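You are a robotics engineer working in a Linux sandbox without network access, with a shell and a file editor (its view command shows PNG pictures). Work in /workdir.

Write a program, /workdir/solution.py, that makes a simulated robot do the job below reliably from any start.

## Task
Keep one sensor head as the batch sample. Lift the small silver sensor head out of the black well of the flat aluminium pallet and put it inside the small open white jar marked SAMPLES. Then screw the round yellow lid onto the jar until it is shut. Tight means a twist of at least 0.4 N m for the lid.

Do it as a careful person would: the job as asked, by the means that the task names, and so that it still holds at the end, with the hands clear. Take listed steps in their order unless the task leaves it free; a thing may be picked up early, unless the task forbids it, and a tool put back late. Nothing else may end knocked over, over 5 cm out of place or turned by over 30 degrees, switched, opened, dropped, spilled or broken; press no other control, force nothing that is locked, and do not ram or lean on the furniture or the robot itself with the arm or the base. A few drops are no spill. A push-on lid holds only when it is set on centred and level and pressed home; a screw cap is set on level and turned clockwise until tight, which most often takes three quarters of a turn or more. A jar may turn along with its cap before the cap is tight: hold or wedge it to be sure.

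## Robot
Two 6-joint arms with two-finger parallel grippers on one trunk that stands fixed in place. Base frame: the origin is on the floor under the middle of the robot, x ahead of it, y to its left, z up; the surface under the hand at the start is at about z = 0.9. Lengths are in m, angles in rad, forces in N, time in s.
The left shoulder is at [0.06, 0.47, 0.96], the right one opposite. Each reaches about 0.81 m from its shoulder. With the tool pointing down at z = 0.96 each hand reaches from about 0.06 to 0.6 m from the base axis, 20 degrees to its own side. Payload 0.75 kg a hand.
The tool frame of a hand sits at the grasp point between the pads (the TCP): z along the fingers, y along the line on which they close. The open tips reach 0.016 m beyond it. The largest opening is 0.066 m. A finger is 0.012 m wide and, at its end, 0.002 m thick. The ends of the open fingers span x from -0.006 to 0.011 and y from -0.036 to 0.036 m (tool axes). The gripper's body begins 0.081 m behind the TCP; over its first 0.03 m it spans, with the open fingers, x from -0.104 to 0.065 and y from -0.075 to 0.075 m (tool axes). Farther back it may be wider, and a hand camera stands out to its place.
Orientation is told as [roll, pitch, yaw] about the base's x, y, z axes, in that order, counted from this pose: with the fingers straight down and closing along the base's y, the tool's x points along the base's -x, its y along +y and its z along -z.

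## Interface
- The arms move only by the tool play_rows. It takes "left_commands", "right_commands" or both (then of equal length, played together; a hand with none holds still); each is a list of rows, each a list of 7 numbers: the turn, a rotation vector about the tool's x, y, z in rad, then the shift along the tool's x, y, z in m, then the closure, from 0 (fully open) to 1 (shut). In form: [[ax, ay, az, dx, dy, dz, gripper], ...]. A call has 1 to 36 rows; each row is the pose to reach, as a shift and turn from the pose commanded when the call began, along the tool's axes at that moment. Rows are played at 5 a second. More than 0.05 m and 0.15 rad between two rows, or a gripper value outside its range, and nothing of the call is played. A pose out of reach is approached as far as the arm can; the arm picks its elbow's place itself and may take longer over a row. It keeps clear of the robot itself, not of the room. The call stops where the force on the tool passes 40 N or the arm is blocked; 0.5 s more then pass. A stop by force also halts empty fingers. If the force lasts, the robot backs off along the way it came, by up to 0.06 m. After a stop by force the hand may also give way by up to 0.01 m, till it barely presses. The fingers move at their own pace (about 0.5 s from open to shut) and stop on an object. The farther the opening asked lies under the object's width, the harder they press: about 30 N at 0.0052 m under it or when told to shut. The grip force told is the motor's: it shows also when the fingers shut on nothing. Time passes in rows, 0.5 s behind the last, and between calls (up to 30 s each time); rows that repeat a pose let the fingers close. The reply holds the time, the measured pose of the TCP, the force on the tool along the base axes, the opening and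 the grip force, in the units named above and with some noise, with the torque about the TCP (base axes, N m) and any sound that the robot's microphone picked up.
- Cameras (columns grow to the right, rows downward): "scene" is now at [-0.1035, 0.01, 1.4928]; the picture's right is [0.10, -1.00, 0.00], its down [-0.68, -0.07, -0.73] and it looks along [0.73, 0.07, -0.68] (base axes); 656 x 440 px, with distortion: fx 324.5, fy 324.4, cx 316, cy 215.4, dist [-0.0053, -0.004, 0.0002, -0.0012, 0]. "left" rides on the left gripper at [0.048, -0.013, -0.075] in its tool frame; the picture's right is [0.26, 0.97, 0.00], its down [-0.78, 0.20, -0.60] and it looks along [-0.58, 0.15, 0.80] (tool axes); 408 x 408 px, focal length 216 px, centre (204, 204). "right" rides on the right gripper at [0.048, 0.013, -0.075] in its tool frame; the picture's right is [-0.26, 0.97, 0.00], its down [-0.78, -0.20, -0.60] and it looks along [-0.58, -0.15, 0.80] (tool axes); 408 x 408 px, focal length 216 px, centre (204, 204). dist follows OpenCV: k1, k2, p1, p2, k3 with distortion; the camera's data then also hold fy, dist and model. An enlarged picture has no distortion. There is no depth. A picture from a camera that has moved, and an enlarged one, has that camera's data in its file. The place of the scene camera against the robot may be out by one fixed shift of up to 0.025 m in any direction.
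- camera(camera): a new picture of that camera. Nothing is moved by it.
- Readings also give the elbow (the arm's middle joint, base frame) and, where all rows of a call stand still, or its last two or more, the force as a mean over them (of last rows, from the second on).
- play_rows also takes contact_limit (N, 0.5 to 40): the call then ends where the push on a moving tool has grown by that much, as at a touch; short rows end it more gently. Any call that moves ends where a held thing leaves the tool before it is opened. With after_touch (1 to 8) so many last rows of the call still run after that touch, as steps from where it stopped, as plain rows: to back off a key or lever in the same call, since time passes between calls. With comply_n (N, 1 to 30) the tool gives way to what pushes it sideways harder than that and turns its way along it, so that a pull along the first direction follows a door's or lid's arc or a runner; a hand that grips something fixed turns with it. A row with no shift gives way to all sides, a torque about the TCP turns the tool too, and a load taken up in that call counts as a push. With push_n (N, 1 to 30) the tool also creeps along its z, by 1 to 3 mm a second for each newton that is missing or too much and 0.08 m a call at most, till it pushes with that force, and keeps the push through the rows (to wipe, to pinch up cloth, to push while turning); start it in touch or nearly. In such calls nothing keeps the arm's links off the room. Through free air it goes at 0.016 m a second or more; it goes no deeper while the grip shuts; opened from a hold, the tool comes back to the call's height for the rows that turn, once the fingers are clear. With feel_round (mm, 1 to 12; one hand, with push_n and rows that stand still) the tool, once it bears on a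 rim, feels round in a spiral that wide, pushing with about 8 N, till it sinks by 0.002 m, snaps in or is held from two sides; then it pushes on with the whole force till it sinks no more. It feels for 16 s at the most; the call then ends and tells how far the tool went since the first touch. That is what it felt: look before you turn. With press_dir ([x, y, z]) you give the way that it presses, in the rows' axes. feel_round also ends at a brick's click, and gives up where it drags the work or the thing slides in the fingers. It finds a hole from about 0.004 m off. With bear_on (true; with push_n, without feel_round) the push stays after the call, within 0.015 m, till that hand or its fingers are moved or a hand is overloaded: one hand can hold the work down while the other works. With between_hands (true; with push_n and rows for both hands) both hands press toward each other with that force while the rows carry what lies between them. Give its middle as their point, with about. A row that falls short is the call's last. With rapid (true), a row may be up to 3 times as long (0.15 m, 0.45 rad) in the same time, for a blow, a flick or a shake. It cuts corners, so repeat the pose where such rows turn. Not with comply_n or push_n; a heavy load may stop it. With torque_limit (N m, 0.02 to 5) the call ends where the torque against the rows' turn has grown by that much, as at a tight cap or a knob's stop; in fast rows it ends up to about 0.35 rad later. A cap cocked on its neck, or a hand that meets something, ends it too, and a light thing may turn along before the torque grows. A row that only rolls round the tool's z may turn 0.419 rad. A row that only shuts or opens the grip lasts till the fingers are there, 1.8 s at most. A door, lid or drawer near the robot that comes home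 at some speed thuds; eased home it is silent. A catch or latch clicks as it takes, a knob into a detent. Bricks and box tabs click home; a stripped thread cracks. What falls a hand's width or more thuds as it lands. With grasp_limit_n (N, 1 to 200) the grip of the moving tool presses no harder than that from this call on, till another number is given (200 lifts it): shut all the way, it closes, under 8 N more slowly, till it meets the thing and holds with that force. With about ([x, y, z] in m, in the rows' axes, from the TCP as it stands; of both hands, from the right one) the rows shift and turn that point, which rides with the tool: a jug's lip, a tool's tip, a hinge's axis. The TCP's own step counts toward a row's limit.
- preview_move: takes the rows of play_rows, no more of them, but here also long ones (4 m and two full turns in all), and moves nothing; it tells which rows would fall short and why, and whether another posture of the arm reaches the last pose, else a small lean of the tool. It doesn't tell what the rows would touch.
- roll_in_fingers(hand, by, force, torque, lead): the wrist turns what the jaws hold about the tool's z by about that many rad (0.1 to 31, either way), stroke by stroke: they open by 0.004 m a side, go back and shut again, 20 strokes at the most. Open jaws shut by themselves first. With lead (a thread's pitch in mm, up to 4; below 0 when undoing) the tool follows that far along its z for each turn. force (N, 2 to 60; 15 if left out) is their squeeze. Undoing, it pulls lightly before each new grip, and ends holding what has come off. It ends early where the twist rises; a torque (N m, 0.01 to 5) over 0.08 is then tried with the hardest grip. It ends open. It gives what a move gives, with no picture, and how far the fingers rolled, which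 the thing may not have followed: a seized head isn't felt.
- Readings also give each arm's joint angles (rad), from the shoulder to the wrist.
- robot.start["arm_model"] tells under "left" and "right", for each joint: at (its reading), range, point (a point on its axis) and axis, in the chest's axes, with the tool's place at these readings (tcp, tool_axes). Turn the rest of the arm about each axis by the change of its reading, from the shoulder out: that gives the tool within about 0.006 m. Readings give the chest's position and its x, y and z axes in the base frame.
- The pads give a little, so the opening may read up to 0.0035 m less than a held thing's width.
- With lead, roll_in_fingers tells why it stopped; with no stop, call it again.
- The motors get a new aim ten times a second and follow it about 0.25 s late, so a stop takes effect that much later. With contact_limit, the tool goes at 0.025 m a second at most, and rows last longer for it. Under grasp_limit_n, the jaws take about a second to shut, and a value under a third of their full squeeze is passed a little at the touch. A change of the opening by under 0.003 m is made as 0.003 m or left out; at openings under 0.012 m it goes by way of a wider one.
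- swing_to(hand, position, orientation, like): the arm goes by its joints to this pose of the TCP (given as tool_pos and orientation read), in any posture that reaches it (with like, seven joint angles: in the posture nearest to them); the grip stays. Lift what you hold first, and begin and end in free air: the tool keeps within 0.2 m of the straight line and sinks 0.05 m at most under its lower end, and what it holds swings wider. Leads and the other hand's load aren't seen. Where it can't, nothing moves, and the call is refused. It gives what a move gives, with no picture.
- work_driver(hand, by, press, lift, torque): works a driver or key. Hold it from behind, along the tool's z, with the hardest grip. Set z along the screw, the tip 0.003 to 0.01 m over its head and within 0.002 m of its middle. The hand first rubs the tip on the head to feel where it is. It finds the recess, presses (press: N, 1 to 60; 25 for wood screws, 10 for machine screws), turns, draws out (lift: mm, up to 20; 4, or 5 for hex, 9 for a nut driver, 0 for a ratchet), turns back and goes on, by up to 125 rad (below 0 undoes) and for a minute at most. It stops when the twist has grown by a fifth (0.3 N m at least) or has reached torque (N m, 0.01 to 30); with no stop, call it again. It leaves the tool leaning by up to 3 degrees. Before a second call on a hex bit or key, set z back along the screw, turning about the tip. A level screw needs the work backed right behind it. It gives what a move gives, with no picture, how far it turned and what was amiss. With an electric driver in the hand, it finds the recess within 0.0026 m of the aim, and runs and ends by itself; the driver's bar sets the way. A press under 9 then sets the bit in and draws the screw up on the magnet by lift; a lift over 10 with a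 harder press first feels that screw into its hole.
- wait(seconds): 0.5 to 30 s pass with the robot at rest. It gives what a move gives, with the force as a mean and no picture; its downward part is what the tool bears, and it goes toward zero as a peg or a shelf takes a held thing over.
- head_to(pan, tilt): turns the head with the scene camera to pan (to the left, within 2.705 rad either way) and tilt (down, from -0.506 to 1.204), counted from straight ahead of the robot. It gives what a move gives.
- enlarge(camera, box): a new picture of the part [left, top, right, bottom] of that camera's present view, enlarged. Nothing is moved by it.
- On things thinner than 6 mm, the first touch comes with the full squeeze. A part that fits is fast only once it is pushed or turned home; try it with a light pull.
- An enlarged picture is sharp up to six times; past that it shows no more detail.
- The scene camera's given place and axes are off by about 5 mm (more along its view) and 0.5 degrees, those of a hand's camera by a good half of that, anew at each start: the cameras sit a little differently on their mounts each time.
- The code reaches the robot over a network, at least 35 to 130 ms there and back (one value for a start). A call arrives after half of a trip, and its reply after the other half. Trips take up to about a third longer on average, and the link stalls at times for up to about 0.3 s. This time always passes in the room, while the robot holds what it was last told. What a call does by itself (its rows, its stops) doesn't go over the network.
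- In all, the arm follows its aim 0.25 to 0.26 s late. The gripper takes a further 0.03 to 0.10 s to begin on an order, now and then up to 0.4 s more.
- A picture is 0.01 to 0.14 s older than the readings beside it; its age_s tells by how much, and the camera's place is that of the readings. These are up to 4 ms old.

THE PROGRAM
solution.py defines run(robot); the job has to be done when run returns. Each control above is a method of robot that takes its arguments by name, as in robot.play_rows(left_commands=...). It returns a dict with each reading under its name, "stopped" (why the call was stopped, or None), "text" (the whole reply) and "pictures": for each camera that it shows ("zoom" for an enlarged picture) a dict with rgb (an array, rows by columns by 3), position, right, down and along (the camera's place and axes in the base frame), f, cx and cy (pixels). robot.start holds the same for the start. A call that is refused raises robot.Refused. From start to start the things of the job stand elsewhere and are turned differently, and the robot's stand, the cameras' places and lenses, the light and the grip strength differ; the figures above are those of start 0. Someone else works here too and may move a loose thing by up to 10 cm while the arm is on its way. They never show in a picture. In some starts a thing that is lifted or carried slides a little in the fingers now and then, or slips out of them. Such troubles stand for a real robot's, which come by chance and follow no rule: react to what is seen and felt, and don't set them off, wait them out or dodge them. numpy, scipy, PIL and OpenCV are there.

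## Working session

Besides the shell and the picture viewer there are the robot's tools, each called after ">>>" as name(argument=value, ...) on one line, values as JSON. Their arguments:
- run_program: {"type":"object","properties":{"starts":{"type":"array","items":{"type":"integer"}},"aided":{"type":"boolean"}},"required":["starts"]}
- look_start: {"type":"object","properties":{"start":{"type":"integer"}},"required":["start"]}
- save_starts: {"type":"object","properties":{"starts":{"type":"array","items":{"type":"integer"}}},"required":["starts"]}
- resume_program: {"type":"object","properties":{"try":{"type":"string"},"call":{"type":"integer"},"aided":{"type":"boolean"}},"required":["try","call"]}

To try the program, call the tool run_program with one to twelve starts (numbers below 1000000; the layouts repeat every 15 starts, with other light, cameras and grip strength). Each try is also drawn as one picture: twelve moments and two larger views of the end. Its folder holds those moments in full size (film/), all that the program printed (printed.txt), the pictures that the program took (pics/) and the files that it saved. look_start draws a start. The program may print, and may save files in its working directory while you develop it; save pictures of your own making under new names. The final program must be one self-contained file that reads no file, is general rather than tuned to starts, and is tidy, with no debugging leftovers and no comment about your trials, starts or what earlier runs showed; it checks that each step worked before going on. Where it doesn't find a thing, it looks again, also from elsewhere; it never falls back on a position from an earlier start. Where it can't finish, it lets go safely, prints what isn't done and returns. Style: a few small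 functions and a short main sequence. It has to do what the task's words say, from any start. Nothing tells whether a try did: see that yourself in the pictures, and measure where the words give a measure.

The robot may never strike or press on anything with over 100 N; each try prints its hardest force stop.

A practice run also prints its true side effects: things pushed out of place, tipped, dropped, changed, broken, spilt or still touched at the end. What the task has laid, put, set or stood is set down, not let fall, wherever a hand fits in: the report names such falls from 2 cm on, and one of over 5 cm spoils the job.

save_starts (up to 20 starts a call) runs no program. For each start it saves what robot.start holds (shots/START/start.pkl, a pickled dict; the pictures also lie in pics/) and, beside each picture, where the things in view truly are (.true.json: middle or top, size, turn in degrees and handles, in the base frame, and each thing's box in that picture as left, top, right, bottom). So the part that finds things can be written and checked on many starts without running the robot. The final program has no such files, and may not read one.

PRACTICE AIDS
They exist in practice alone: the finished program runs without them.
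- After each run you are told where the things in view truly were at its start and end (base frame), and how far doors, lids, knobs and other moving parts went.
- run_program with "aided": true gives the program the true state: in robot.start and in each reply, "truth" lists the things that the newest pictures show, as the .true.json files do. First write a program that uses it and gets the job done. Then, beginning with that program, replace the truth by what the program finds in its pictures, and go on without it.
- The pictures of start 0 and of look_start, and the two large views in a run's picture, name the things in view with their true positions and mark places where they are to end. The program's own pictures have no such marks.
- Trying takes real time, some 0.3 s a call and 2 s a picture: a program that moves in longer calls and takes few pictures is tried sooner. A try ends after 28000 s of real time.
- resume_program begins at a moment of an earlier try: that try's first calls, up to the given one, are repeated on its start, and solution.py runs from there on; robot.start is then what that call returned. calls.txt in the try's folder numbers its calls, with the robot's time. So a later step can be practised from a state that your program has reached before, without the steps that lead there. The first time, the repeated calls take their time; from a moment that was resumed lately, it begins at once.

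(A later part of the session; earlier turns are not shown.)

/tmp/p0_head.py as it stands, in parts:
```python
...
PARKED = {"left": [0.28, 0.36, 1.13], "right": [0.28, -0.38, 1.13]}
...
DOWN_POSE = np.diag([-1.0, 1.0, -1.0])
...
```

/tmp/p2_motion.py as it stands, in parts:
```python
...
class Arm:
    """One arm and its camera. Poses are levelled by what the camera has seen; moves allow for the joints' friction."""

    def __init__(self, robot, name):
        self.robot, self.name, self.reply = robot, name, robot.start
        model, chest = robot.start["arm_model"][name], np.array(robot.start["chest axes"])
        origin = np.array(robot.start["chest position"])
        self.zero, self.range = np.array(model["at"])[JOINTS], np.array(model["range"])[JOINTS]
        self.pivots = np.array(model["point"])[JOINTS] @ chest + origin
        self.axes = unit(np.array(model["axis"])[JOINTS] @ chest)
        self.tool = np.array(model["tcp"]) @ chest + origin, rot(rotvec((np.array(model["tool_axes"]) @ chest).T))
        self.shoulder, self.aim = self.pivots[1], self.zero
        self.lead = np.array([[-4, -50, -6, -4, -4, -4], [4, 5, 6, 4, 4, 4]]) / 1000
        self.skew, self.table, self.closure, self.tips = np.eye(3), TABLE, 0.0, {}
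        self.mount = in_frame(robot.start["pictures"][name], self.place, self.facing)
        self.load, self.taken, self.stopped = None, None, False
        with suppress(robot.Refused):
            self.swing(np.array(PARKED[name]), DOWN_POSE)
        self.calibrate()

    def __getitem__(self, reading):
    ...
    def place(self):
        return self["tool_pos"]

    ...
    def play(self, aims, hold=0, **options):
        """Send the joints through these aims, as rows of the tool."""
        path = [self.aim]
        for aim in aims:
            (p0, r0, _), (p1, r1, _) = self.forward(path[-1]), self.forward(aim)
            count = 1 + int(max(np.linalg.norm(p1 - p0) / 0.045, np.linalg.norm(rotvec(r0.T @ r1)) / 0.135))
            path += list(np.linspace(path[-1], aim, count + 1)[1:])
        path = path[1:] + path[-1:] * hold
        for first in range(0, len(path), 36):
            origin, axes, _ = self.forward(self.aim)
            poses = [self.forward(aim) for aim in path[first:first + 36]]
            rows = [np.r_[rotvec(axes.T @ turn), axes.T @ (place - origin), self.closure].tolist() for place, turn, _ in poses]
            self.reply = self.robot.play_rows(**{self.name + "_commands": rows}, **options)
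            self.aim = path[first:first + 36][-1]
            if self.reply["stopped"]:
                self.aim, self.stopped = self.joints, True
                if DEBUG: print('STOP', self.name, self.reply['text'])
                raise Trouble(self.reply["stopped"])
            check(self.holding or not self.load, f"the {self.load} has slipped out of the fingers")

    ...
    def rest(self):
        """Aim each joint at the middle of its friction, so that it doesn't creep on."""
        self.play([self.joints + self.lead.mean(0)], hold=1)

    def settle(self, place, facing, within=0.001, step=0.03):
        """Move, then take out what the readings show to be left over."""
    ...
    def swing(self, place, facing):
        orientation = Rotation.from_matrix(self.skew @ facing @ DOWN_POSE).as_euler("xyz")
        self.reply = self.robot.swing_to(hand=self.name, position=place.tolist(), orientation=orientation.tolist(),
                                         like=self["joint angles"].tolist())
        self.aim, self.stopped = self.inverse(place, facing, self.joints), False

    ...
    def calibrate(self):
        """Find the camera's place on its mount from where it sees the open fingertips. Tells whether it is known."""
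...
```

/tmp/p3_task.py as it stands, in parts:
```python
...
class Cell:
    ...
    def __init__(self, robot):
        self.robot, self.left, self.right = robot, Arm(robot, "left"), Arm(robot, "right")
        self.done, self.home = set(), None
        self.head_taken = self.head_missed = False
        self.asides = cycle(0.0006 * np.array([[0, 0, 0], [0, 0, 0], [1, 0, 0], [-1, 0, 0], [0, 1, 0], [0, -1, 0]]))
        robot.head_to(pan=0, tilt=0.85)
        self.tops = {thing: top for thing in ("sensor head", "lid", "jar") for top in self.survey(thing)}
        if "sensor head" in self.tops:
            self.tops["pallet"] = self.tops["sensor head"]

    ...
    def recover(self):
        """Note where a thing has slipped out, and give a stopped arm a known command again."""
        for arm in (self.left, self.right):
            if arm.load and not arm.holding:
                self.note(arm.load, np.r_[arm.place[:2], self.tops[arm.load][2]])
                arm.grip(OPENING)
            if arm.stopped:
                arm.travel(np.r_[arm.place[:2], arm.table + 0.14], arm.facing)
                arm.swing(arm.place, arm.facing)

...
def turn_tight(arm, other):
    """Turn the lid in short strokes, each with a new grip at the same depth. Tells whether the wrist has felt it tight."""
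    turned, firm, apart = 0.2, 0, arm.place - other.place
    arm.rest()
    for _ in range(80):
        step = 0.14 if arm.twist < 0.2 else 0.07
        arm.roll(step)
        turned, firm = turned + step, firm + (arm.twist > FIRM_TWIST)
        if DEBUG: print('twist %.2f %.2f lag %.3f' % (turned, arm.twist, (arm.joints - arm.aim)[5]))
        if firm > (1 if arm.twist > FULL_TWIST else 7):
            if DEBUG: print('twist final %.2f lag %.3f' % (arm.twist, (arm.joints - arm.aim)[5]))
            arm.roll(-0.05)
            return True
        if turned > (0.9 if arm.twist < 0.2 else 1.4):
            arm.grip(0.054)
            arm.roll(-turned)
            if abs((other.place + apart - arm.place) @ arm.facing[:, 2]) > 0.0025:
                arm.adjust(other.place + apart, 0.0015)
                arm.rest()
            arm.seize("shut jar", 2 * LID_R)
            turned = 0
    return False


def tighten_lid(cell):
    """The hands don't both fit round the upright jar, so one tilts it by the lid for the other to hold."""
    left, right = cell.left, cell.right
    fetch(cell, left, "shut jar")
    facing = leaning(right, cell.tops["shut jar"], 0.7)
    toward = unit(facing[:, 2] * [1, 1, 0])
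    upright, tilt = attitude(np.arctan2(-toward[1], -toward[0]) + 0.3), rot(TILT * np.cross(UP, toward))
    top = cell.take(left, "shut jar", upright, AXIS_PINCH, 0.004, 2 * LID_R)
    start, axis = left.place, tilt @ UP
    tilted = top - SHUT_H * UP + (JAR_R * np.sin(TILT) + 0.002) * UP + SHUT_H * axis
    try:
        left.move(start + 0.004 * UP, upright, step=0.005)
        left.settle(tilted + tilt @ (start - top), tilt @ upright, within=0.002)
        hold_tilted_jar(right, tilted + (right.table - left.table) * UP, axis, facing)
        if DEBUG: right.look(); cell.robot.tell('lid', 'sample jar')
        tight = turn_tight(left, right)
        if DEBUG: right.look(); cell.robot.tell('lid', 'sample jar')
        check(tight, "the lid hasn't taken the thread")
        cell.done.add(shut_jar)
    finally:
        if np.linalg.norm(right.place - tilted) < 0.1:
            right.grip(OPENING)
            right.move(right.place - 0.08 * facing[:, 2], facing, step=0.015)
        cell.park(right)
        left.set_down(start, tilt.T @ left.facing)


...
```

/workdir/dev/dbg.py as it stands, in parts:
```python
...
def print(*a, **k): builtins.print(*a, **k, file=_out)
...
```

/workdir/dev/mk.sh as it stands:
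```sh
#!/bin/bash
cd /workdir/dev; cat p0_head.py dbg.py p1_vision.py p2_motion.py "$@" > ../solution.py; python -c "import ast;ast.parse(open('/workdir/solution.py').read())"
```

```bash
cd /workdir; ls runs | tail -12; grep -n "" runs/032_start73/dbg.txt | sed -n '/tighten_lid/,$p' | cut -c1-220 | head -120
```

```text
031_start2
031_start7
032_start63
032_start72
032_start73
032_start74
032_start75
032_start76
032_start78
032_start79
032_start81
032_start84
274:== tighten_lid 226
275:  mv l t=263 to [0.3186 0.1083 1.0202] err [-0.3 -0.1  3.4] rot [-3. -4.  4.] lead [ -5 -35   4   8  -7  -5] el 1.78 Fz 2.5 w 0.0656
276:lid score 0.95266354
277:outline share 1.0
278:sight left shut jar [0.3324 0.0374 0.9519] axis [-0.0259  0.016   0.9995] rel [ 0.0141 -0.0708 -0.0717]
279:overreach left shut jar -0.0156
280:  mv l t=270 to [0.3157 0.0404 1.0519] err [-0.5 -0.3  3.3] rot [-6.  0. -1.] lead [ 1 -9 -9 -1 -1 -3] el 0.74 Fz -12.8 w 0.0656
281:outline share 1.0
282:sight left shut jar [0.3354 0.0372 0.9538] axis [-0.0035  0.0018  1.    ] rel [ 0.0202 -0.0029 -0.1014]
283:  mv l t=272 to [0.3355 0.0368 1.0058] err [ 0.8 -0.5  0.9] rot [-8. -4. -2.] lead [-3 -4 -2 -2  3  0] el 0.86 Fz 7.6 w 0.0656
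284:outline share 1.0
285:sight left shut jar [0.3357 0.0383 0.9533] axis [-0.0039 -0.      1.    ] rel [-0.0006  0.002  -0.0534]
286:  mv l t=274 to [0.3358 0.0378 0.9793] err [ 0.7  0.7 -1.3] rot [ 4.  4. -1.] lead [ -1 -40   1  -3  -2  -2] el 0.96 Fz 5.3 w 0.0656
287:   nd err [-1.8 -0.9 -1.2] step [-0.  5. -0.] lead [ -2 -39   1   0  -1  -1] q5 1.61 Fz 5.8
288:   nd err [ 1.   0.8 -1.2] step [ -0. -10.  -0.] lead [ -1 -40   2   1  -2  -1] q5 1.61 Fz 1.9
289:   nd err [ 0.7  0.7 -1.2] step [-0.  7. -0.] lead [ -1 -40   2   6  -3  -1] q5 1.61 Fz 2.3
290:   nd err [-2.1 -0.5 -1. ] step [-0.  5. -0.] lead [ -2 -38  -1  -1  -1  -1] q5 1.61 Fz 1.4
291:outline share 1.0
292:sight left shut jar [0.3355 0.0386 0.953 ] axis [-0.0045  0.0149  0.9999] rel [ 0.0018  0.0013 -0.0253]
293:  mv l t=279 to [0.3356 0.0381 0.961 ] err [ 0.1  0.6 -2.3] rot [ 2.  4. -2.] lead [  3 -42  -3   0   0   2] el 1.03 Fz -0.7 w 0.0656
294:   nd err [-0.7  0.5 -1.9] step [-4.  0. -0.] lead [  1 -45  -4   0   0   0] q5 1.54 Fz 3.3
295:   nd err [-1.   0.8 -1.5] step [-4. -0. -4.] lead [  1 -48  -3   0  -6   0] q5 1.54 Fz -6.7
296:   nd err [ 0.  -0.3 -0.6] step [-0. -0. -6.] lead [  1 -45  -4   1  -4   2] q5 1.55 Fz 0.2
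297:  mv l t=285 to [0.3356 0.0377 0.9649] err [-0.6  0.  -2.1] rot [ 2.  4. -4.] lead [  0  -6 -12   1   1   5] el 1.01 Fz -6.8 w 0.0427
298:  mv l t=287 to [0.3396 0.0657 0.9685] err [1.8 0.7 2.9] rot [ 1. -6.  1.] lead [ -2 -45   3   5  -8  -3] el 1.56 Fz 1.5 w 0.0427
299:   nd err [ 1.3 -0.2  1.3] step [ 7. 10.  0.] lead [-1 -1 -3  6  0 -3] q5 1.04 Fz 6.4
300:  mv r t=294 to [ 0.3254 -0.0314  1.0092] err [-1.  -0.9  0.3] rot [-0.  4. -1.] lead [  2  -3 -14   8  -7   4] el 1.64 Fz -2.3 w 0.0658
301:  mv r t=295 to [0.33   0.0005 0.971 ] err [-0.3 -0.4 -0.2] rot [-2.  4. -1.] lead [  2  -3 -13   8 -11   1] el 1.58 Fz -1.5 w 0.0658
302:tilted score 1.963763 [-0.0059 -0.0039  0.003 ]
303:  mv r t=296 to [0.3264 0.0125 0.9548] err [1.5 0.8 1. ] rot [ 1. -5. -1.] lead [  3  -5  -7   0 -11   0] el 1.57 Fz 1.9 w 0.0658
304:   nd err [ 0.1  0.  -0. ] step [0. 0. 9.] lead [ 2 -5 -7  1  2  1] q5 0.65 Fz 0.1
305:tilted score 1.9315343 [ 0.0009  0.0018 -0.003 ]
306:  mv r t=300 to [0.3303 0.0356 0.9216] err [-1.4 -1.9 -1.3] rot [-2.  3.  3.] lead [  4  -1 -17   1 -11   4] el 1.53 Fz 0.3 w 0.0658
307:   nd err [ 0.8  1.6 -0. ] step [  0.   0. -14.] lead [  3  -6 -11  -4  -8   3] q5 0.60 Fz 2.5
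308:   nd err [-0.7  1.  -0.6] step [-0. -0. 11.] lead [  2  -6 -10  -4   2   4] q5 0.58 Fz 0.7
309:   nd err [-1.3  0.1 -2.1] step [ -0. -12.   0.] lead [  2  -7 -11  -8  -3   7] q5 0.59 Fz 0.0
310:   TRUE lid {'centre': [0.338, 0.058, 0.955], 'yaw': 150.0, 'tilt': 28, 'foot_top_z': [0.936, 0.974]}
311:   TRUE sample jar {'centre': [0.336, 0.047, 0.935], 'yaw': -13.0, 'tilt': 28, 'foot_top_z': [0.9, 0.969]}
312:twist 0.34 0.08 lag 0.006
313:twist 0.48 0.13 lag 0.003
314:twist 0.62 0.06 lag 0.002
315:twist 0.76 0.06 lag 0.004
316:twist 0.90 0.14 lag 0.011
317:   nd err [-0.4 -0.2  1.7] step [-6. -0. -0.] lead [ -1 -42  -7   4   0  -1] q5 1.02 Fz -5.0
318:twist 0.14 0.05 lag 0.008
319:twist 0.28 0.06 lag 0.011
320:twist 0.42 0.07 lag 0.003
321:twist 0.56 0.03 lag 0.007
322:twist 0.70 0.17 lag 0.004
323:twist 0.84 0.17 lag 0.007
324:twist 0.98 0.09 lag 0.003
325:twist 0.14 0.12 lag 0.013
326:twist 0.28 0.02 lag 0.005
327:twist 0.42 0.06 lag 0.006
328:twist 0.56 0.21 lag 0.016
329:STOP left t: 339.1
330:left_tool_pos: [0.3393, 0.0636, 0.9727]
331:left_orientation: [0.073, -0.475, -1.857]
332:left_force: [0.2, 0.4, -0.3]
333:left_moment: [-0.08, -0.15, 0.07]
334:left_width: 0.0
335:left_grasp_force: 23.2
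336:left_joint angles: [0.826, 0.281, 0.0, 1.567, 0.429, 1.016, -1.192]
337:left_elbow: [0.1549, 0.367, 1.2319]
338:right_tool_pos: [0.3306, 0.0359, 0.9164]
339:right_orientation: [0.061, 0.618, -1.67]
340:right_force: [-1.1, -1.1, -0.3]
341:right_moment: [0.18, -0.27, -0.1]
342:right_width: 0.0506
343:right_grasp_force: 32.0
344:right_joint angles: [1.009, 0.469, 0.0, 1.518, 0.372, 0.593, 2.449]
345:right_elbow: [0.161, -0.31, 1.201]
346:left joints allow a turn about the tool's z of: [1.745, -4.189]
347:chest position: [-0.0001, -0.0, 0.9599]
348:chest axes: [[1.0, 0.0, 0.0], [0.0, 1.0, 0.0], [0.0, 0.0, 1.0]]
349:head pan, tilt: [0.002, 0.848]
350:stopped in row 2 (left hand): the held thing left the tool; the commanded pose is now the measured one
351:  mv r t=342 to [ 0.3234 -0.0151  0.9776] err [ 0.7 -2.4 -9.7] rot [-18.  15.  -0.] lead [  2 -38   4 -11  -3   6] el 1.65 Fz -1.6 w 0.0656
352:  mv r t=344 to [ 0.3241 -0.0175  0.9811] err [ 2.4 -0.5  0.2] rot [ -1. -14.   2.] lead [  4 -39 -17  -1   3   4] el 1.63 Fz -9.5 w 0.0656
353:  mv r t=349 to [ 0.28 -0.38  1.13] err [-3.1 -1.2  4.9] rot [ 18. -16. -12.] lead [  9 -18 -16 -11   4   1] el 1.72 Fz -9.2 w 0.0656
354:  mv l t=353 to [0.3385 0.064  1.0228] err [-0.5 -0.7  7.3] rot [-16.  -8.   1.] lead [ 2 11 -7 -3  2  3] el 0.99 Fz -10.0 w 0.066
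355:TROUBLE: stopped in row 2 (left hand): the held thing left the tool; the commanded pose is now the measured one
356:   TRUE lid {'centre': [0.334, 0.031, 0.946], 'yaw': 40.0, 'tilt': 0, 'foot_top_z': [0.94, 0.952]}
357:   TRUE sample jar {'centre': [0.334, 0.031, 0.924], 'yaw': -17.0, 'tilt': 0, 'foot_top_z': [0.9, 0.948]}
358:   TRUE sensor head {'centre': [0.334, 0.028, 0.909], 'yaw': -100.0, 'tilt': 2, 'foot_top_z': [0.904, 0.915]}
359:  mv l t=354 to [0.338  0.0633 1.0413] err [-0.4  0.7 -0.3] rot [ 1. -0.  0.] lead [  2  15 -14  -2   5   3] el 0.94 Fz -11.0 w 0.066
360:== shut_jar 297
361:  mv l t=362 to [0.3177 0.1187 1.0159] err [-0.5  0.1  3.2] rot [-9. -3. -1.] lead [  0 -35   3   0  -8   7] el 1.83 Fz -0.6 w 0.066
362:jar score 0.0067278757
363:lid score 0.9402132
364:outline share 1.0
365:sight left shut jar [0.3317 0.0322 0.95  ] axis [-0.027  -0.0115  0.9996] rel [ 0.0145 -0.0866 -0.0691]
366:overreach left shut jar -0.0124
367:  mv l t=366 to [0.3245 0.0664 1.05  ] err [ 1.4 -0.7 -9.6] rot [20. 14.  0.] lead [  4  -8 -10  -4  -1   8] el 0.92 Fz -11.1 w 0.066
368:outline share 0.9555555555555556
369:sight left shut jar [0.3351 0.0324 0.9526] axis [0.0047 0.0077 1.    ] rel [ 0.0092 -0.0333 -0.0878]
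370:  mv l t=367 to [0.335  0.0329 1.0046] err [-0.2  0.1 -0.1] rot [-1. -3.  3.] lead [  3  -4 -16  -2  -2   5] el 0.84 Fz -4.1 w 0.066
371:outline share 1.0
372:sight left shut jar [0.3368 0.033  0.9516] axis [ 0.0021 -0.0089  1.    ] rel [ 0.002   0.     -0.0529]
373:  mv l t=369 to [0.3367 0.0335 0.9776] err [-0.9 -0.7  0.4] rot [3. 0. 3.] lead [ -3 -38  10   1  -9  -9] el 0.93 Fz 6.3 w 0.066
374:   nd err [ 0.2  0.7 -0.7] step [ 0. -6.  0.] lead [ -3 -36   2  -3  -4   0] q5 1.62 Fz 4.5
375:outline share 1.0
376:sight left shut jar [0.3364 0.0333 0.9514] axis [ 0.0106 -0.0119  0.9999] rel [-0.0005 -0.0009 -0.0255]
377:  mv l t=372 to [0.3363 0.0337 0.9594] err [ 0.   1.6 -5.2] rot [4. 4. 3.] lead [ -1 -38  -7   1   3   3] el 1.02 Fz 3.9 w 0.066
378:   nd err [-0.4  0.9 -4. ] step [-10.   4.  -6.] lead [ -2 -48  -4   2  -5   1] q5 1.54 Fz -1.4
379:   nd err [ 0.2 -0.1  0. ] step [-8.  0. -4.] lead [ -1 -46  -8   1   0   1] q5 1.54 Fz 0.5
380:  mv l t=376 to [0.3364 0.0338 0.9739] err [ 0.4 -1.5 -0.5] rot [-3. -2.  0.] lead [ -2 -50 -11   1   1   0] el 0.97 Fz -9.6 w 0.0429
381:   nd err [-0.1 -0.2  1.4] step [-0. -0.  7.] lead [ -1 -47 -10   1   1   1] q5 1.58 Fz -9.1
382:hidden jar shares [0. 0.]
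383:   nd err [ 0.4 -0.5 -0.3] step [ 5. -0.  0.] lead [-2 -7 -6  3 -2  1] q5 1.58 Fz 0.5
384:   nd err [ 0.  -0.1 -3.7] step [4. 0. 3.] lead [ -1 -13  -3   1  -3   1] q5 1.59 Fz -7.0
385:   nd err [ 0.1 -0.3  0. ] step [-3. -0.  0.] lead [ -1 -52   1   0  -5   1] q5 1.59 Fz 0.1
386:   nd err [ 0.7 -1.1 -3.1] step [ 5. -0.  0.] lead [ -1 -11   3   1  -2   1] q5 1.60 Fz -1.2
387:   nd err [-0.4  0.5 -0.8] step [-0.  0.  7.] lead [-1 -9 -1  1  1  1] q5 1.59 Fz -2.4
388:   nd err [ 0.  -0.3 -0.2] step [ 3. -0. -3.] lead [-1 -5  0  1  0  1] q5 1.60 Fz 6.5
389:   nd err [ 0.3 -0.2  1.3] step [ 4. -0.  0.] lead [-1  0 -1  1  2  2] q5 1.60 Fz 2.5
390:   nd err [ 0.3 -0.2  3.6] step [7. 0. 0.] lead [-1  3 -2  1  2  2] q5 1.59 Fz 10.8
391:   nd err [ 0.4 -0.2  6. ] step [12.  0.  0.] lead [-1  5  2  0 -2  2] q5 1.59 Fz 2.7
392:  mv l t=388 to [0.3365 0.0336 0.9634] err [ 1.  -1.2  3. ] rot [-6. -3.  0.] lead [  0 -50   3   0  -3   2] el 0.99 Fz 4.7 w 0.0429
393:   nd err [ 0.1  0.4 -3.6] step [5. 0. 8.] lead [  0 -11   3   0  -1   2] q5 1.55 Fz -0.8
```

```bash
cd /workdir; cat dev/an28.py; cat dev/sum.sh; cat dev/dbg.py; python dev/an28.py 032
```

```text
import pickle,sys,glob,numpy as np
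from scipy.spatial.transform import Rotation as R
np.set_printoptions(precision=1,suppress=True,linewidth=200)
D=np.diag([-1.,1,-1])
for run in sorted(sum([glob.glob('/workdir/runs/%s*'%a) for a in sys.argv[1:]],[])):
    L=pickle.load(open(run+'/log.pkl','rb')); out=[]; ref=None
    for i,(n,kw,r) in enumerate(L):
        if n!='play_rows': continue
        if r['right_width']>0.048 and r['right_grasp_force']>10 and r['left_width']<0.056 and abs(np.array(r['left_tool_pos'])-r['right_tool_pos']).max()<0.07:
            F=R.from_euler('xyz',r['left_orientation']).as_matrix()@D
            if ref is None: ref=(np.array(r['left_tool_pos']),np.array(r['right_tool_pos']),F); w0=r['left_width']
            if 'left_commands' in kw and len(kw['left_commands'])==3 and np.abs(np.array(kw['left_commands'])[-1,:6]).max()<1e-3 and kw['left_commands'][-1][6]==1:
                out.append('%d L%.1f R%.1f w%.1f'%(i,1000*(r['left_tool_pos']-ref[0])@ref[2][:,2],1000*(r['right_tool_pos']-ref[1])@ref[2][:,2],1000*r['left_width']))
        elif r['right_width']>0.06: ref=None
    print(run[-11:],' | '.join(out))
#!/bin/bash
# sum.sh NNN : brief account of each try of a run
for d in /workdir/runs/$1_*; do echo "--- $(basename $d)"; grep -E '^(TROUBLE|STOP|Not done|shift|sunk|twist final)' $d/dbg.txt | sed 's/  */ /g; s/\[ /[/g; s/ \]/]/g; s/\([0-9]\.[0-9]\{4\}\)[0-9]*/\1/g; s/^TROUBLE: the/!/' | cut -c1-90 | uniq -c | sed 's/^ *1 //; s/^ *//' | paste -sd'|' ; tail -4 $d/printed.txt 2>/dev/null | cut -c1-200; done
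import pickle
DEBUG = True
EMPTY = False
import builtins
_out = open('dbg.txt', 'w', buffering=1)
def print(*a, **k): builtins.print(*a, **k, file=_out)
np.set_printoptions(precision=4, suppress=True, linewidth=200)
class Log:
    def __init__(self, robot):
        self.robot = robot; self.start = robot.start; self.Refused = robot.Refused; self.log = [('start', {}, robot.start)]
        self.T = {}; self.note(robot.start)
        for c in ('left', 'right'):
            if c not in self.start['pictures']: self.start['pictures'][c] = robot.camera(camera=c)['pictures'][c]
    def note(self, r):
        for t in r.get('truth') or []: self.T[t['name']] = t
    def __getattr__(self, name):
        def call(**kw):
            r = getattr(self.robot, name)(**kw)
            self.log.append((name, kw, r)); self.note(r)
            return r
        return call
    def save(self):
        pickle.dump(self.log, open('log.pkl', 'wb'))
    def tell(self, *names):
        for n in names:
            if n in self.T: print('   TRUE', n, {k: v for k, v in self.T[n].items() if k not in ('name', 'size', 'box')})
KEPT = []
def keep(tag, pic, **extra):
    KEPT.append((tag, pic, extra))
def run(robot):
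    robot = Log(robot)
    try:
        main(robot)
    finally:
        robot.save(); pickle.dump(KEPT, open('data.pkl', 'wb'))
032_start63 220 L-1.7 R-1.2 w42.5 | 230 L-3.1 R-1.3 w42.5
032_start72 168 L-0.9 R-0.6 w42.7 | 178 L-1.3 R-0.7 w42.7
032_start73 271 L-5.6 R0.2 w42.0 | 281 L-5.4 R0.7 w42.0
032_start74 169 L-0.9 R-0.8 w42.6 | 186 L-1.5 R0.2 w42.6
032_start75 209 L2.6 R-0.7 w41.8 | 219 L2.4 R0.7 w42.7 | 229 L2.2 R1.3 w42.7
032_start76 217 L0.2 R-0.8 w42.6 | 230 L3.0 R-0.7 w42.6 | 240 L2.1 R-0.5 w42.8 | 250 L1.7 R0.3 w42.7
032_start78 262 L-0.5 R-0.5 w42.7 | 272 L-1.1 R-0.5 w42.7
032_start79 187 L0.5 R1.6 w42.6 | 197 L0.7 R2.4 w42.8 | 207 L0.5 R3.2 w42.4
032_start81 276 L0.8 R-0.7 w42.8 | 286 L0.1 R-0.6 w42.8
032_start84 226 L-0.1 R0.1 w42.2 | 236 L-0.6 R0.4 w42.2
```

```bash
cd /workdir; cat > dev/an30.py <<'E'
import pickle,sys,glob,numpy as np
from scipy.spatial.transform import Rotation as R
np.set_printoptions(precision=1,suppress=True,linewidth=200)
D=np.diag([-1.,1,-1])
run=sys.argv[1]; a,b=int(sys.argv[2]),int(sys.argv[3])
L=pickle.load(open(run+'/log.pkl','rb'))
r0=L[a][2]
F=R.from_euler('xyz',r0['left_orientation']).as_matrix()@D
for i in range(a,b):
    n,kw,r=L[i]
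    if 'left_tool_pos' not in r: print(i,n); continue
    k=[k for k in kw if 'commands' in k]
    print(i,n,k and (k[0][0],len(kw[k[0]]),np.round(1000*np.array(kw[k[0]][-1]))), 'L',1000*(np.array(r['left_tool_pos'])-r0['left_tool_pos'])@F,'R',1000*(np.array(r['right_tool_pos'])-L[b][2]['right_tool_pos'])@F,'w %.1f %.1f'%(1000*r['left_width'],1000*r['right_width']), 'F',np.array(r['left_force'])@F)
E
python dev/an30.py runs/032_start73 246 286
```

```text
246 play_rows ('l', 7, array([ 116., -499.,    5.,   30.,   10.,  -23., 1000.])) L [0. 0. 0.] R [-459.9 -138.1  -12.5] w 42.7 65.8 F [-17.4  11.3   5. ]
247 play_rows ('l', 2, array([  28.,   31.,  -21.,    8.,    2.,   20., 1000.])) L [-0.  -0.4  1.9] R [-459.9 -138.1  -12.5] w 42.7 65.8 F [-5.6  2.6 -4.9]
248 play_rows ('r', 3, array([0., 0., 0., 0., 0., 0., 0.])) L [ 0.4 -0.9  3.1] R [-459.9 -138.1  -12.5] w 42.7 65.8 F [-2.1 -0.6 -4.9]
249 play_rows ('r', 20, array([-556.,  555., 1656.,  -38.,  364.,  111.,    0.])) L [ 1.3 -0.5  4. ] R [-99.3 -27.1 -52.6] w 42.7 65.8 F [-0.4 -1.5 -3.4]
250 play_rows ('r', 3, array([-2.,  1., -2.,  4., -1., 51.,  0.])) L [ 1.5 -0.6  4.3] R [-54.9 -12.6 -32.7] w 42.7 65.8 F [-0.3 -0.5 -3. ]
251 enlarge
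252 play_rows ('r', 2, array([ -8.,  -2., -13.,  -1.,  -5.,  20.,   0.])) L [ 1.7 -0.5  4.3] R [-36.4 -10.7 -25. ] w 42.7 65.8 F [-0.7 -1.9 -2.8]
253 play_rows ('r', 2, array([ 13., -16.,  -0.,  -3.,  -3.,  -0.,   0.])) L [ 1.8 -0.5  4.5] R [-36.5 -12.1 -23.7] w 42.7 65.8 F [ 0.8 -0.9 -3.4]
254 enlarge
255 play_rows ('r', 6, array([-6., 18.,  5.,  2., -1., 41.,  0.])) L [ 2.  -0.8  4.7] R [-3.3 -2.5 -2.4] w 42.7 65.8 F [ 1.1 -2.8 -2.7]
256 play_rows ('r', 2, array([-9., 11.,  0.,  2.,  2., -0.,  0.])) L [ 2.1 -0.7  4.9] R [-1.2 -0.  -5.3] w 42.7 65.8 F [ 1.7 -2.8 -1.7]
257 play_rows ('r', 2, array([ 13., -15.,  -0.,  -3.,  -3.,  -0.,   0.])) L [ 2.2 -0.7  5.1] R [-1.2 -1.5 -4.4] w 42.7 65.8 F [ 1.6 -2.5 -3.6]
258 play_rows ('r', 2, array([-4., -3., -7., -1.,  1., -0.,  0.])) L [ 2.3 -0.7  5.1] R [-1.2 -2.  -2.6] w 42.7 65.8 F [ 1.7 -2.7 -2.9]
259 play_rows ('r', 3, array([   0.,    0.,    0.,    0.,    0.,    0., 1000.])) L [ 2.5 -1.1  5.7] R [-1.9 -1.1 -2.5] w 42.7 50.8 F [ 1.1 -1.6 -3.7]
260 camera
261 play_rows ('l', 2, array([ -15.,  -20.,    8.,   -6.,   -1.,  -10., 1000.])) L [ 2.6 -1.   5.7] R [-1.8 -1.  -2.5] w 42.7 50.8 F [0.5 2.  3. ]
262 play_rows ('l', 3, array([   0.,   -0.,  140.,    0.,   -0.,   -0., 1000.])) L [ 2.5 -1.   5.7] R [-1.7 -0.8 -2.8] w 42.7 50.8 F [0.7 1.5 1.7]
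263 play_rows ('l', 3, array([   0.,   -0.,  140.,    0.,   -0.,   -0., 1000.])) L [ 2.5 -0.9  5.6] R [-1.7 -0.6 -2.9] w 42.7 50.8 F [-0.4  1.8  2.6]
264 play_rows ('l', 3, array([   0.,   -0.,  140.,    0.,   -0.,   -0., 1000.])) L [ 2.5 -1.   5.4] R [-1.5 -0.6 -3.1] w 42.7 50.8 F [ 4.3 -3.   3.3]
265 play_rows ('l', 3, array([   0.,   -0.,  140.,    0.,   -0.,   -0., 1000.])) L [ 2.6 -1.   5.3] R [-1.5 -0.4 -3.3] w 42.7 50.8 F [0.  1.8 2.6]
266 play_rows ('l', 3, array([   0.,   -0.,  140.,    0.,   -0.,   -0., 1000.])) L [ 2.6 -0.9  5.3] R [-1.5 -0.2 -3.4] w 42.7 50.8 F [ 6.2 -1.6  4. ]
267 play_rows ('l', 3, array([  0.,   0.,   0.,   0.,   0.,   0., 182.])) L [ 1.4 -1.3  4.8] R [-1.4 -0.2 -3.2] w 53.7 50.8 F [-3.3  2.7  1.6]
268 play_rows ('l', 8, array([  -1.,    0., -900.,    0.,    0.,   -0.,  182.])) L [ 1.1 -0.4  4.5] R [-1.2 -0.3 -3. ] w 53.7 50.8 F [-5.5  5.1  2.7]
269 play_rows ('l', 2, array([ -7., -21.,   9.,  -4.,  -3., -11., 182.])) L [-0.9 -1.   0.5] R [-1.1 -0.4 -2.8] w 53.7 50.8 F [-4.5  6.3  6.8]
270 play_rows ('l', 2, array([  5.,  18.,  -8.,   4.,   2.,  10., 182.])) L [-1.4 -1.   0. ] R [-1.  -0.3 -2.6] w 53.7 50.8 F [-8.3  5.7 -0.3]
271 play_rows ('l', 3, array([   0.,    0.,    0.,    0.,    0.,    0., 1000.])) L [-1.1 -0.6  0.2] R [-0.7 -1.  -2.3] w 42.0 50.8 F [ 0.6 -0.3 -0.3]
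272 play_rows ('l', 3, array([   0.,   -0.,  140.,    0.,   -0.,   -0., 1000.])) L [-1.2 -1.2  0.2] R [-0.7 -0.9 -2.2] w 42.0 50.8 F [-3.6  2.7  1. ]
273 play_rows ('l', 3, array([   0.,   -0.,  140.,    0.,   -0.,   -0., 1000.])) L [-1.3 -1.6  0.3] R [-0.7 -0.9 -2.2] w 42.0 50.8 F [ 1.4 -0.3 -0.7]
274 play_rows ('l', 3, array([   0.,   -0.,  140.,    0.,   -0.,   -0., 1000.])) L [-1.4 -2.1  0.4] R [-0.8 -0.5 -2.2] w 42.0 50.8 F [-1.8  0.9  0.9]
275 play_rows ('l', 3, array([   0.,   -0.,  140.,    0.,   -0.,   -0., 1000.])) L [-1.1 -2.9  0.6] R [-0.7 -0.3 -2.2] w 42.0 50.8 F [ 1.8 -1.7 -0.2]
276 play_rows ('l', 3, array([   0.,   -0.,  140.,    0.,   -0.,   -0., 1000.])) L [-1.1 -3.3  0.8] R [-1.   0.2 -2.1] w 42.0 50.8 F [-2.5  0.3  0.3]
277 play_rows ('l', 3, array([   0.,   -0.,  140.,    0.,   -0.,   -0., 1000.])) L [-1.2 -3.3  1. ] R [-1.1  0.5 -2.1] w 42.0 50.8 F [-0.9  1.  -0.4]
278 play_rows ('l', 3, array([   0.,   -0.,  140.,    0.,   -0.,   -0., 1000.])) L [-0.7 -3.3  1.2] R [-1.4  0.9 -2. ] w 42.0 50.8 F [-0.5 -0.3 -0.3]
279 play_rows ('l', 3, array([  0.,   0.,   0.,   0.,   0.,   0., 182.])) L [-0.7 -2.5  0.7] R [-0.9  0.3 -2.1] w 54.1 50.8 F [ 1.9 -1.3  1.3]
280 play_rows ('l', 9, array([  -1.,    0., -980.,    0.,    0.,   -0.,  182.])) L [-1.2 -1.7  0.2] R [-0.7  0.2 -1.8] w 54.1 50.8 F [-4.1  3.2 -0.1]
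281 play_rows ('l', 3, array([   0.,    0.,    0.,    0.,    0.,    0., 1000.])) L [-0.7 -0.8  0.4] R [-0.  -0.7 -1.8] w 42.0 50.8 F [-3.9  3.4 -1.1]
282 play_rows ('l', 3, array([   0.,   -0.,  140.,    0.,   -0.,   -0., 1000.])) L [-0.4 -1.2  0.4] R [-0.2 -0.5 -1.9] w 42.0 50.8 F [ 1.1 -1.  -0.5]
283 play_rows ('l', 3, array([   0.,   -0.,  140.,    0.,   -0.,   -0., 1000.])) L [-0.5 -1.5  0.4] R [-0.4 -0.3 -1.8] w 41.8 50.8 F [ 2.  -1.8 -0.4]
284 play_rows ('l', 3, array([   0.,   -0.,  140.,    0.,   -0.,   -0., 1000.])) L [-0.9 -2.1  0.5] R [-0.3 -0.4 -1.6] w 42.0 50.8 F [ 1.  -1.  -0.9]
285 play_rows ('l', 3, array([   0.,   -0.,  140.,    0.,   -0.,   -0., 1000.])) L [-2.3 -2.8  0.5] R [-0.1 -0.5 -1.5] w 42.2 50.8 F [ 0.8 -2.8 -0.2]
```

```bash
cd /workdir/dev; python - <<'E'
import re
p=open('p2_motion.py').read()
p=p.replace('''    def __init__(self, robot, name):
        self.robot, self.name, self.reply = robot, name, robot.start
''','''    def __init__(self, robot, name, readings):
        self.robot, self.name, self.reply = robot, name, readings
''')
p=p.replace('''            self.reply = self.robot.play_rows(**{self.name + "_commands": rows}, **options)
''','''            self.reply.update(self.robot.play_rows(**{self.name + "_commands": rows}, **options))
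''')
p=p.replace('''        self.reply = self.robot.swing_to(hand=self.name, position=place.tolist(), orientation=orientation.tolist(),
                                         like=self["joint angles"].tolist())
''','''        self.reply.update(self.robot.swing_to(hand=self.name, position=place.tolist(), orientation=orientation.tolist(),
                                              like=self["joint angles"].tolist()))
''')
open('p2_motion.py','w').write(p)
p=open('p3_task.py').read()
p=p.replace('''        self.robot, self.left, self.right = robot, Arm(robot, "left"), Arm(robot, "right")
''','''        readings = dict(robot.start)
        self.robot, self.left, self.right = robot, Arm(robot, "left", readings), Arm(robot, "right", readings)
''')
p=p.replace('''    turned, firm, apart = 0.2, 0, arm.place - other.place
    arm.rest()
''','''    turned, firm, apart = 0.2, 0, arm.place - other.place
''')
p=p.replace('''        left.settle(tilted + tilt @ (start - top), tilt @ upright, within=0.002)
''','''        left.settle(tilted + tilt @ (start - top), tilt @ upright, within=0.002)
        left.rest()
''')
open('p3_task.py','w').write(p)
E
grep -n "self.reply\b" p2_motion.py | cut -c1-160; grep -n "mount = " p2_motion.py; python - <<'E'
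import pickle
L=pickle.load(open('/workdir/runs/032_start73/log.pkl','rb'))
seen=set()
for n,kw,r in L:
    if n not in seen:
        seen.add(n); print(n,list(r.keys()), list(r.get('pictures',{}).keys()) if r.get('pictures') is not None else None)
E
```

```text
19:        self.robot, self.name, self.reply = robot, name, readings
36:        return np.array(self.reply[f"{self.name}_{reading}"])
103:            self.reply.update(self.robot.play_rows(**{self.name + "_commands": rows}, **options))
105:            if self.reply["stopped"]:
107:                if DEBUG: print('STOP', self.name, self.reply['text'])
108:                raise Trouble(self.reply["stopped"])
128:        if DEBUG: print(f"  mv {self.name[0]} t={self.reply['t']:.0f} to {np.round(place,4)} err {np.round(1000*(self.place-place),1)} rot {np.round(1000*ro
180:        self.reply.update(self.robot.swing_to(hand=self.name, position=place.tolist(), orientation=orientation.tolist(),
29:        self.mount = in_frame(robot.start["pictures"][name], self.place, self.facing)
start ['stopped', 'text', 't', 'left_tool_pos', 'left_orientation', 'left_force', 'left_moment', 'left_width', 'left_grasp_force', 'left_joint angles', 'left_elbow', 'right_tool_pos', 'right_orientation', 'right_force', 'right_moment', 'right_width', 'right_grasp_force', 'right_joint angles', 'right_elbow', 'chest position', 'chest axes', 'head pan, tilt', 'truth', 'pictures', 'arm_model'] ['scene', 'right', 'left']
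swing_to ['stopped', 'text', 't', 'left_tool_pos', 'left_orientation', 'left_force', 'left_moment', 'left_width', 'left_grasp_force', 'left_joint angles', 'left_elbow', 'right_tool_pos', 'right_orientation', 'right_force', 'right_moment', 'right_width', 'right_grasp_force', 'right_joint angles', 'right_elbow', 'chest position', 'chest axes', 'head pan, tilt', 'truth', 'pictures'] []
enlarge ['stopped', 'text', '5.37 times; it has an f, cx and cy of its own', 'truth', 'pictures'] ['zoom']
head_to ['stopped', 'text', 't', 'left_tool_pos', 'left_orientation', 'left_force', 'left_moment', 'left_width', 'left_grasp_force', 'left_joint angles', 'left_elbow', 'right_tool_pos', 'right_orientation', 'right_force', 'right_moment', 'right_width', 'right_grasp_force', 'right_joint angles', 'right_elbow', 'chest position', 'chest axes', 'head pan, tilt', 'truth', 'pictures'] []
camera ['stopped', 'text', 'taken', 'truth', 'pictures'] ['scene']
play_rows ['stopped', 'text', 't', 'left_tool_pos', 'left_orientation', 'left_force', 'left_moment', 'left_width', 'left_grasp_force', 'left_joint angles', 'left_elbow', 'right_tool_pos', 'right_orientation', 'right_force', 'right_moment', 'right_width', 'right_grasp_force', 'right_joint angles', 'right_elbow', "right joints allow a turn about the tool's z of", 'chest position', 'chest axes', 'head pan, tilt', 'truth', 'pictures'] []
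```

```bash
cd /workdir/dev; python - <<'E'
p=open('p2_motion.py').read()
p=p.replace('''        with suppress(robot.Refused):
            self.swing(np.array(PARKED[name]), DOWN_POSE)
        self.calibrate()
''','')
open('p2_motion.py','w').write(p)
p=open('p3_task.py').read()
p=p.replace('''        robot.head_to(pan=0, tilt=0.85)
''','''        for arm in (self.left, self.right):
            with suppress(robot.Refused):
                arm.swing(np.array(PARKED[arm.name]), DOWN_POSE)
            arm.calibrate()
        robot.head_to(pan=0, tilt=0.85)
''')
open('p3_task.py','w').write(p)
E
./mk.sh p3_task.py; sed -n 15,36p p2_motion.py
```

```text
class Arm:
    """One arm and its camera. Poses are levelled by what the camera has seen; moves allow for the joints' friction."""

    def __init__(self, robot, name, readings):
        self.robot, self.name, self.reply = robot, name, readings
        model, chest = robot.start["arm_model"][name], np.array(robot.start["chest axes"])
        origin = np.array(robot.start["chest position"])
        self.zero, self.range = np.array(model["at"])[JOINTS], np.array(model["range"])[JOINTS]
        self.pivots = np.array(model["point"])[JOINTS] @ chest + origin
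        self.axes = unit(np.array(model["axis"])[JOINTS] @ chest)
        self.tool = np.array(model["tcp"]) @ chest + origin, rot(rotvec((np.array(model["tool_axes"]) @ chest).T))
        self.shoulder, self.aim = self.pivots[1], self.zero
        self.lead = np.array([[-4, -50, -6, -4, -4, -4], [4, 5, 6, 4, 4, 4]]) / 1000
        self.skew, self.table, self.closure, self.tips = np.eye(3), TABLE, 0.0, {}
        self.mount = in_frame(robot.start["pictures"][name], self.place, self.facing)
        self.load, self.taken, self.stopped = None, None, False

    def __getitem__(self, reading):
        return np.array(self.reply[f"{self.name}_{reading}"])

    @property
    def place(self):
```

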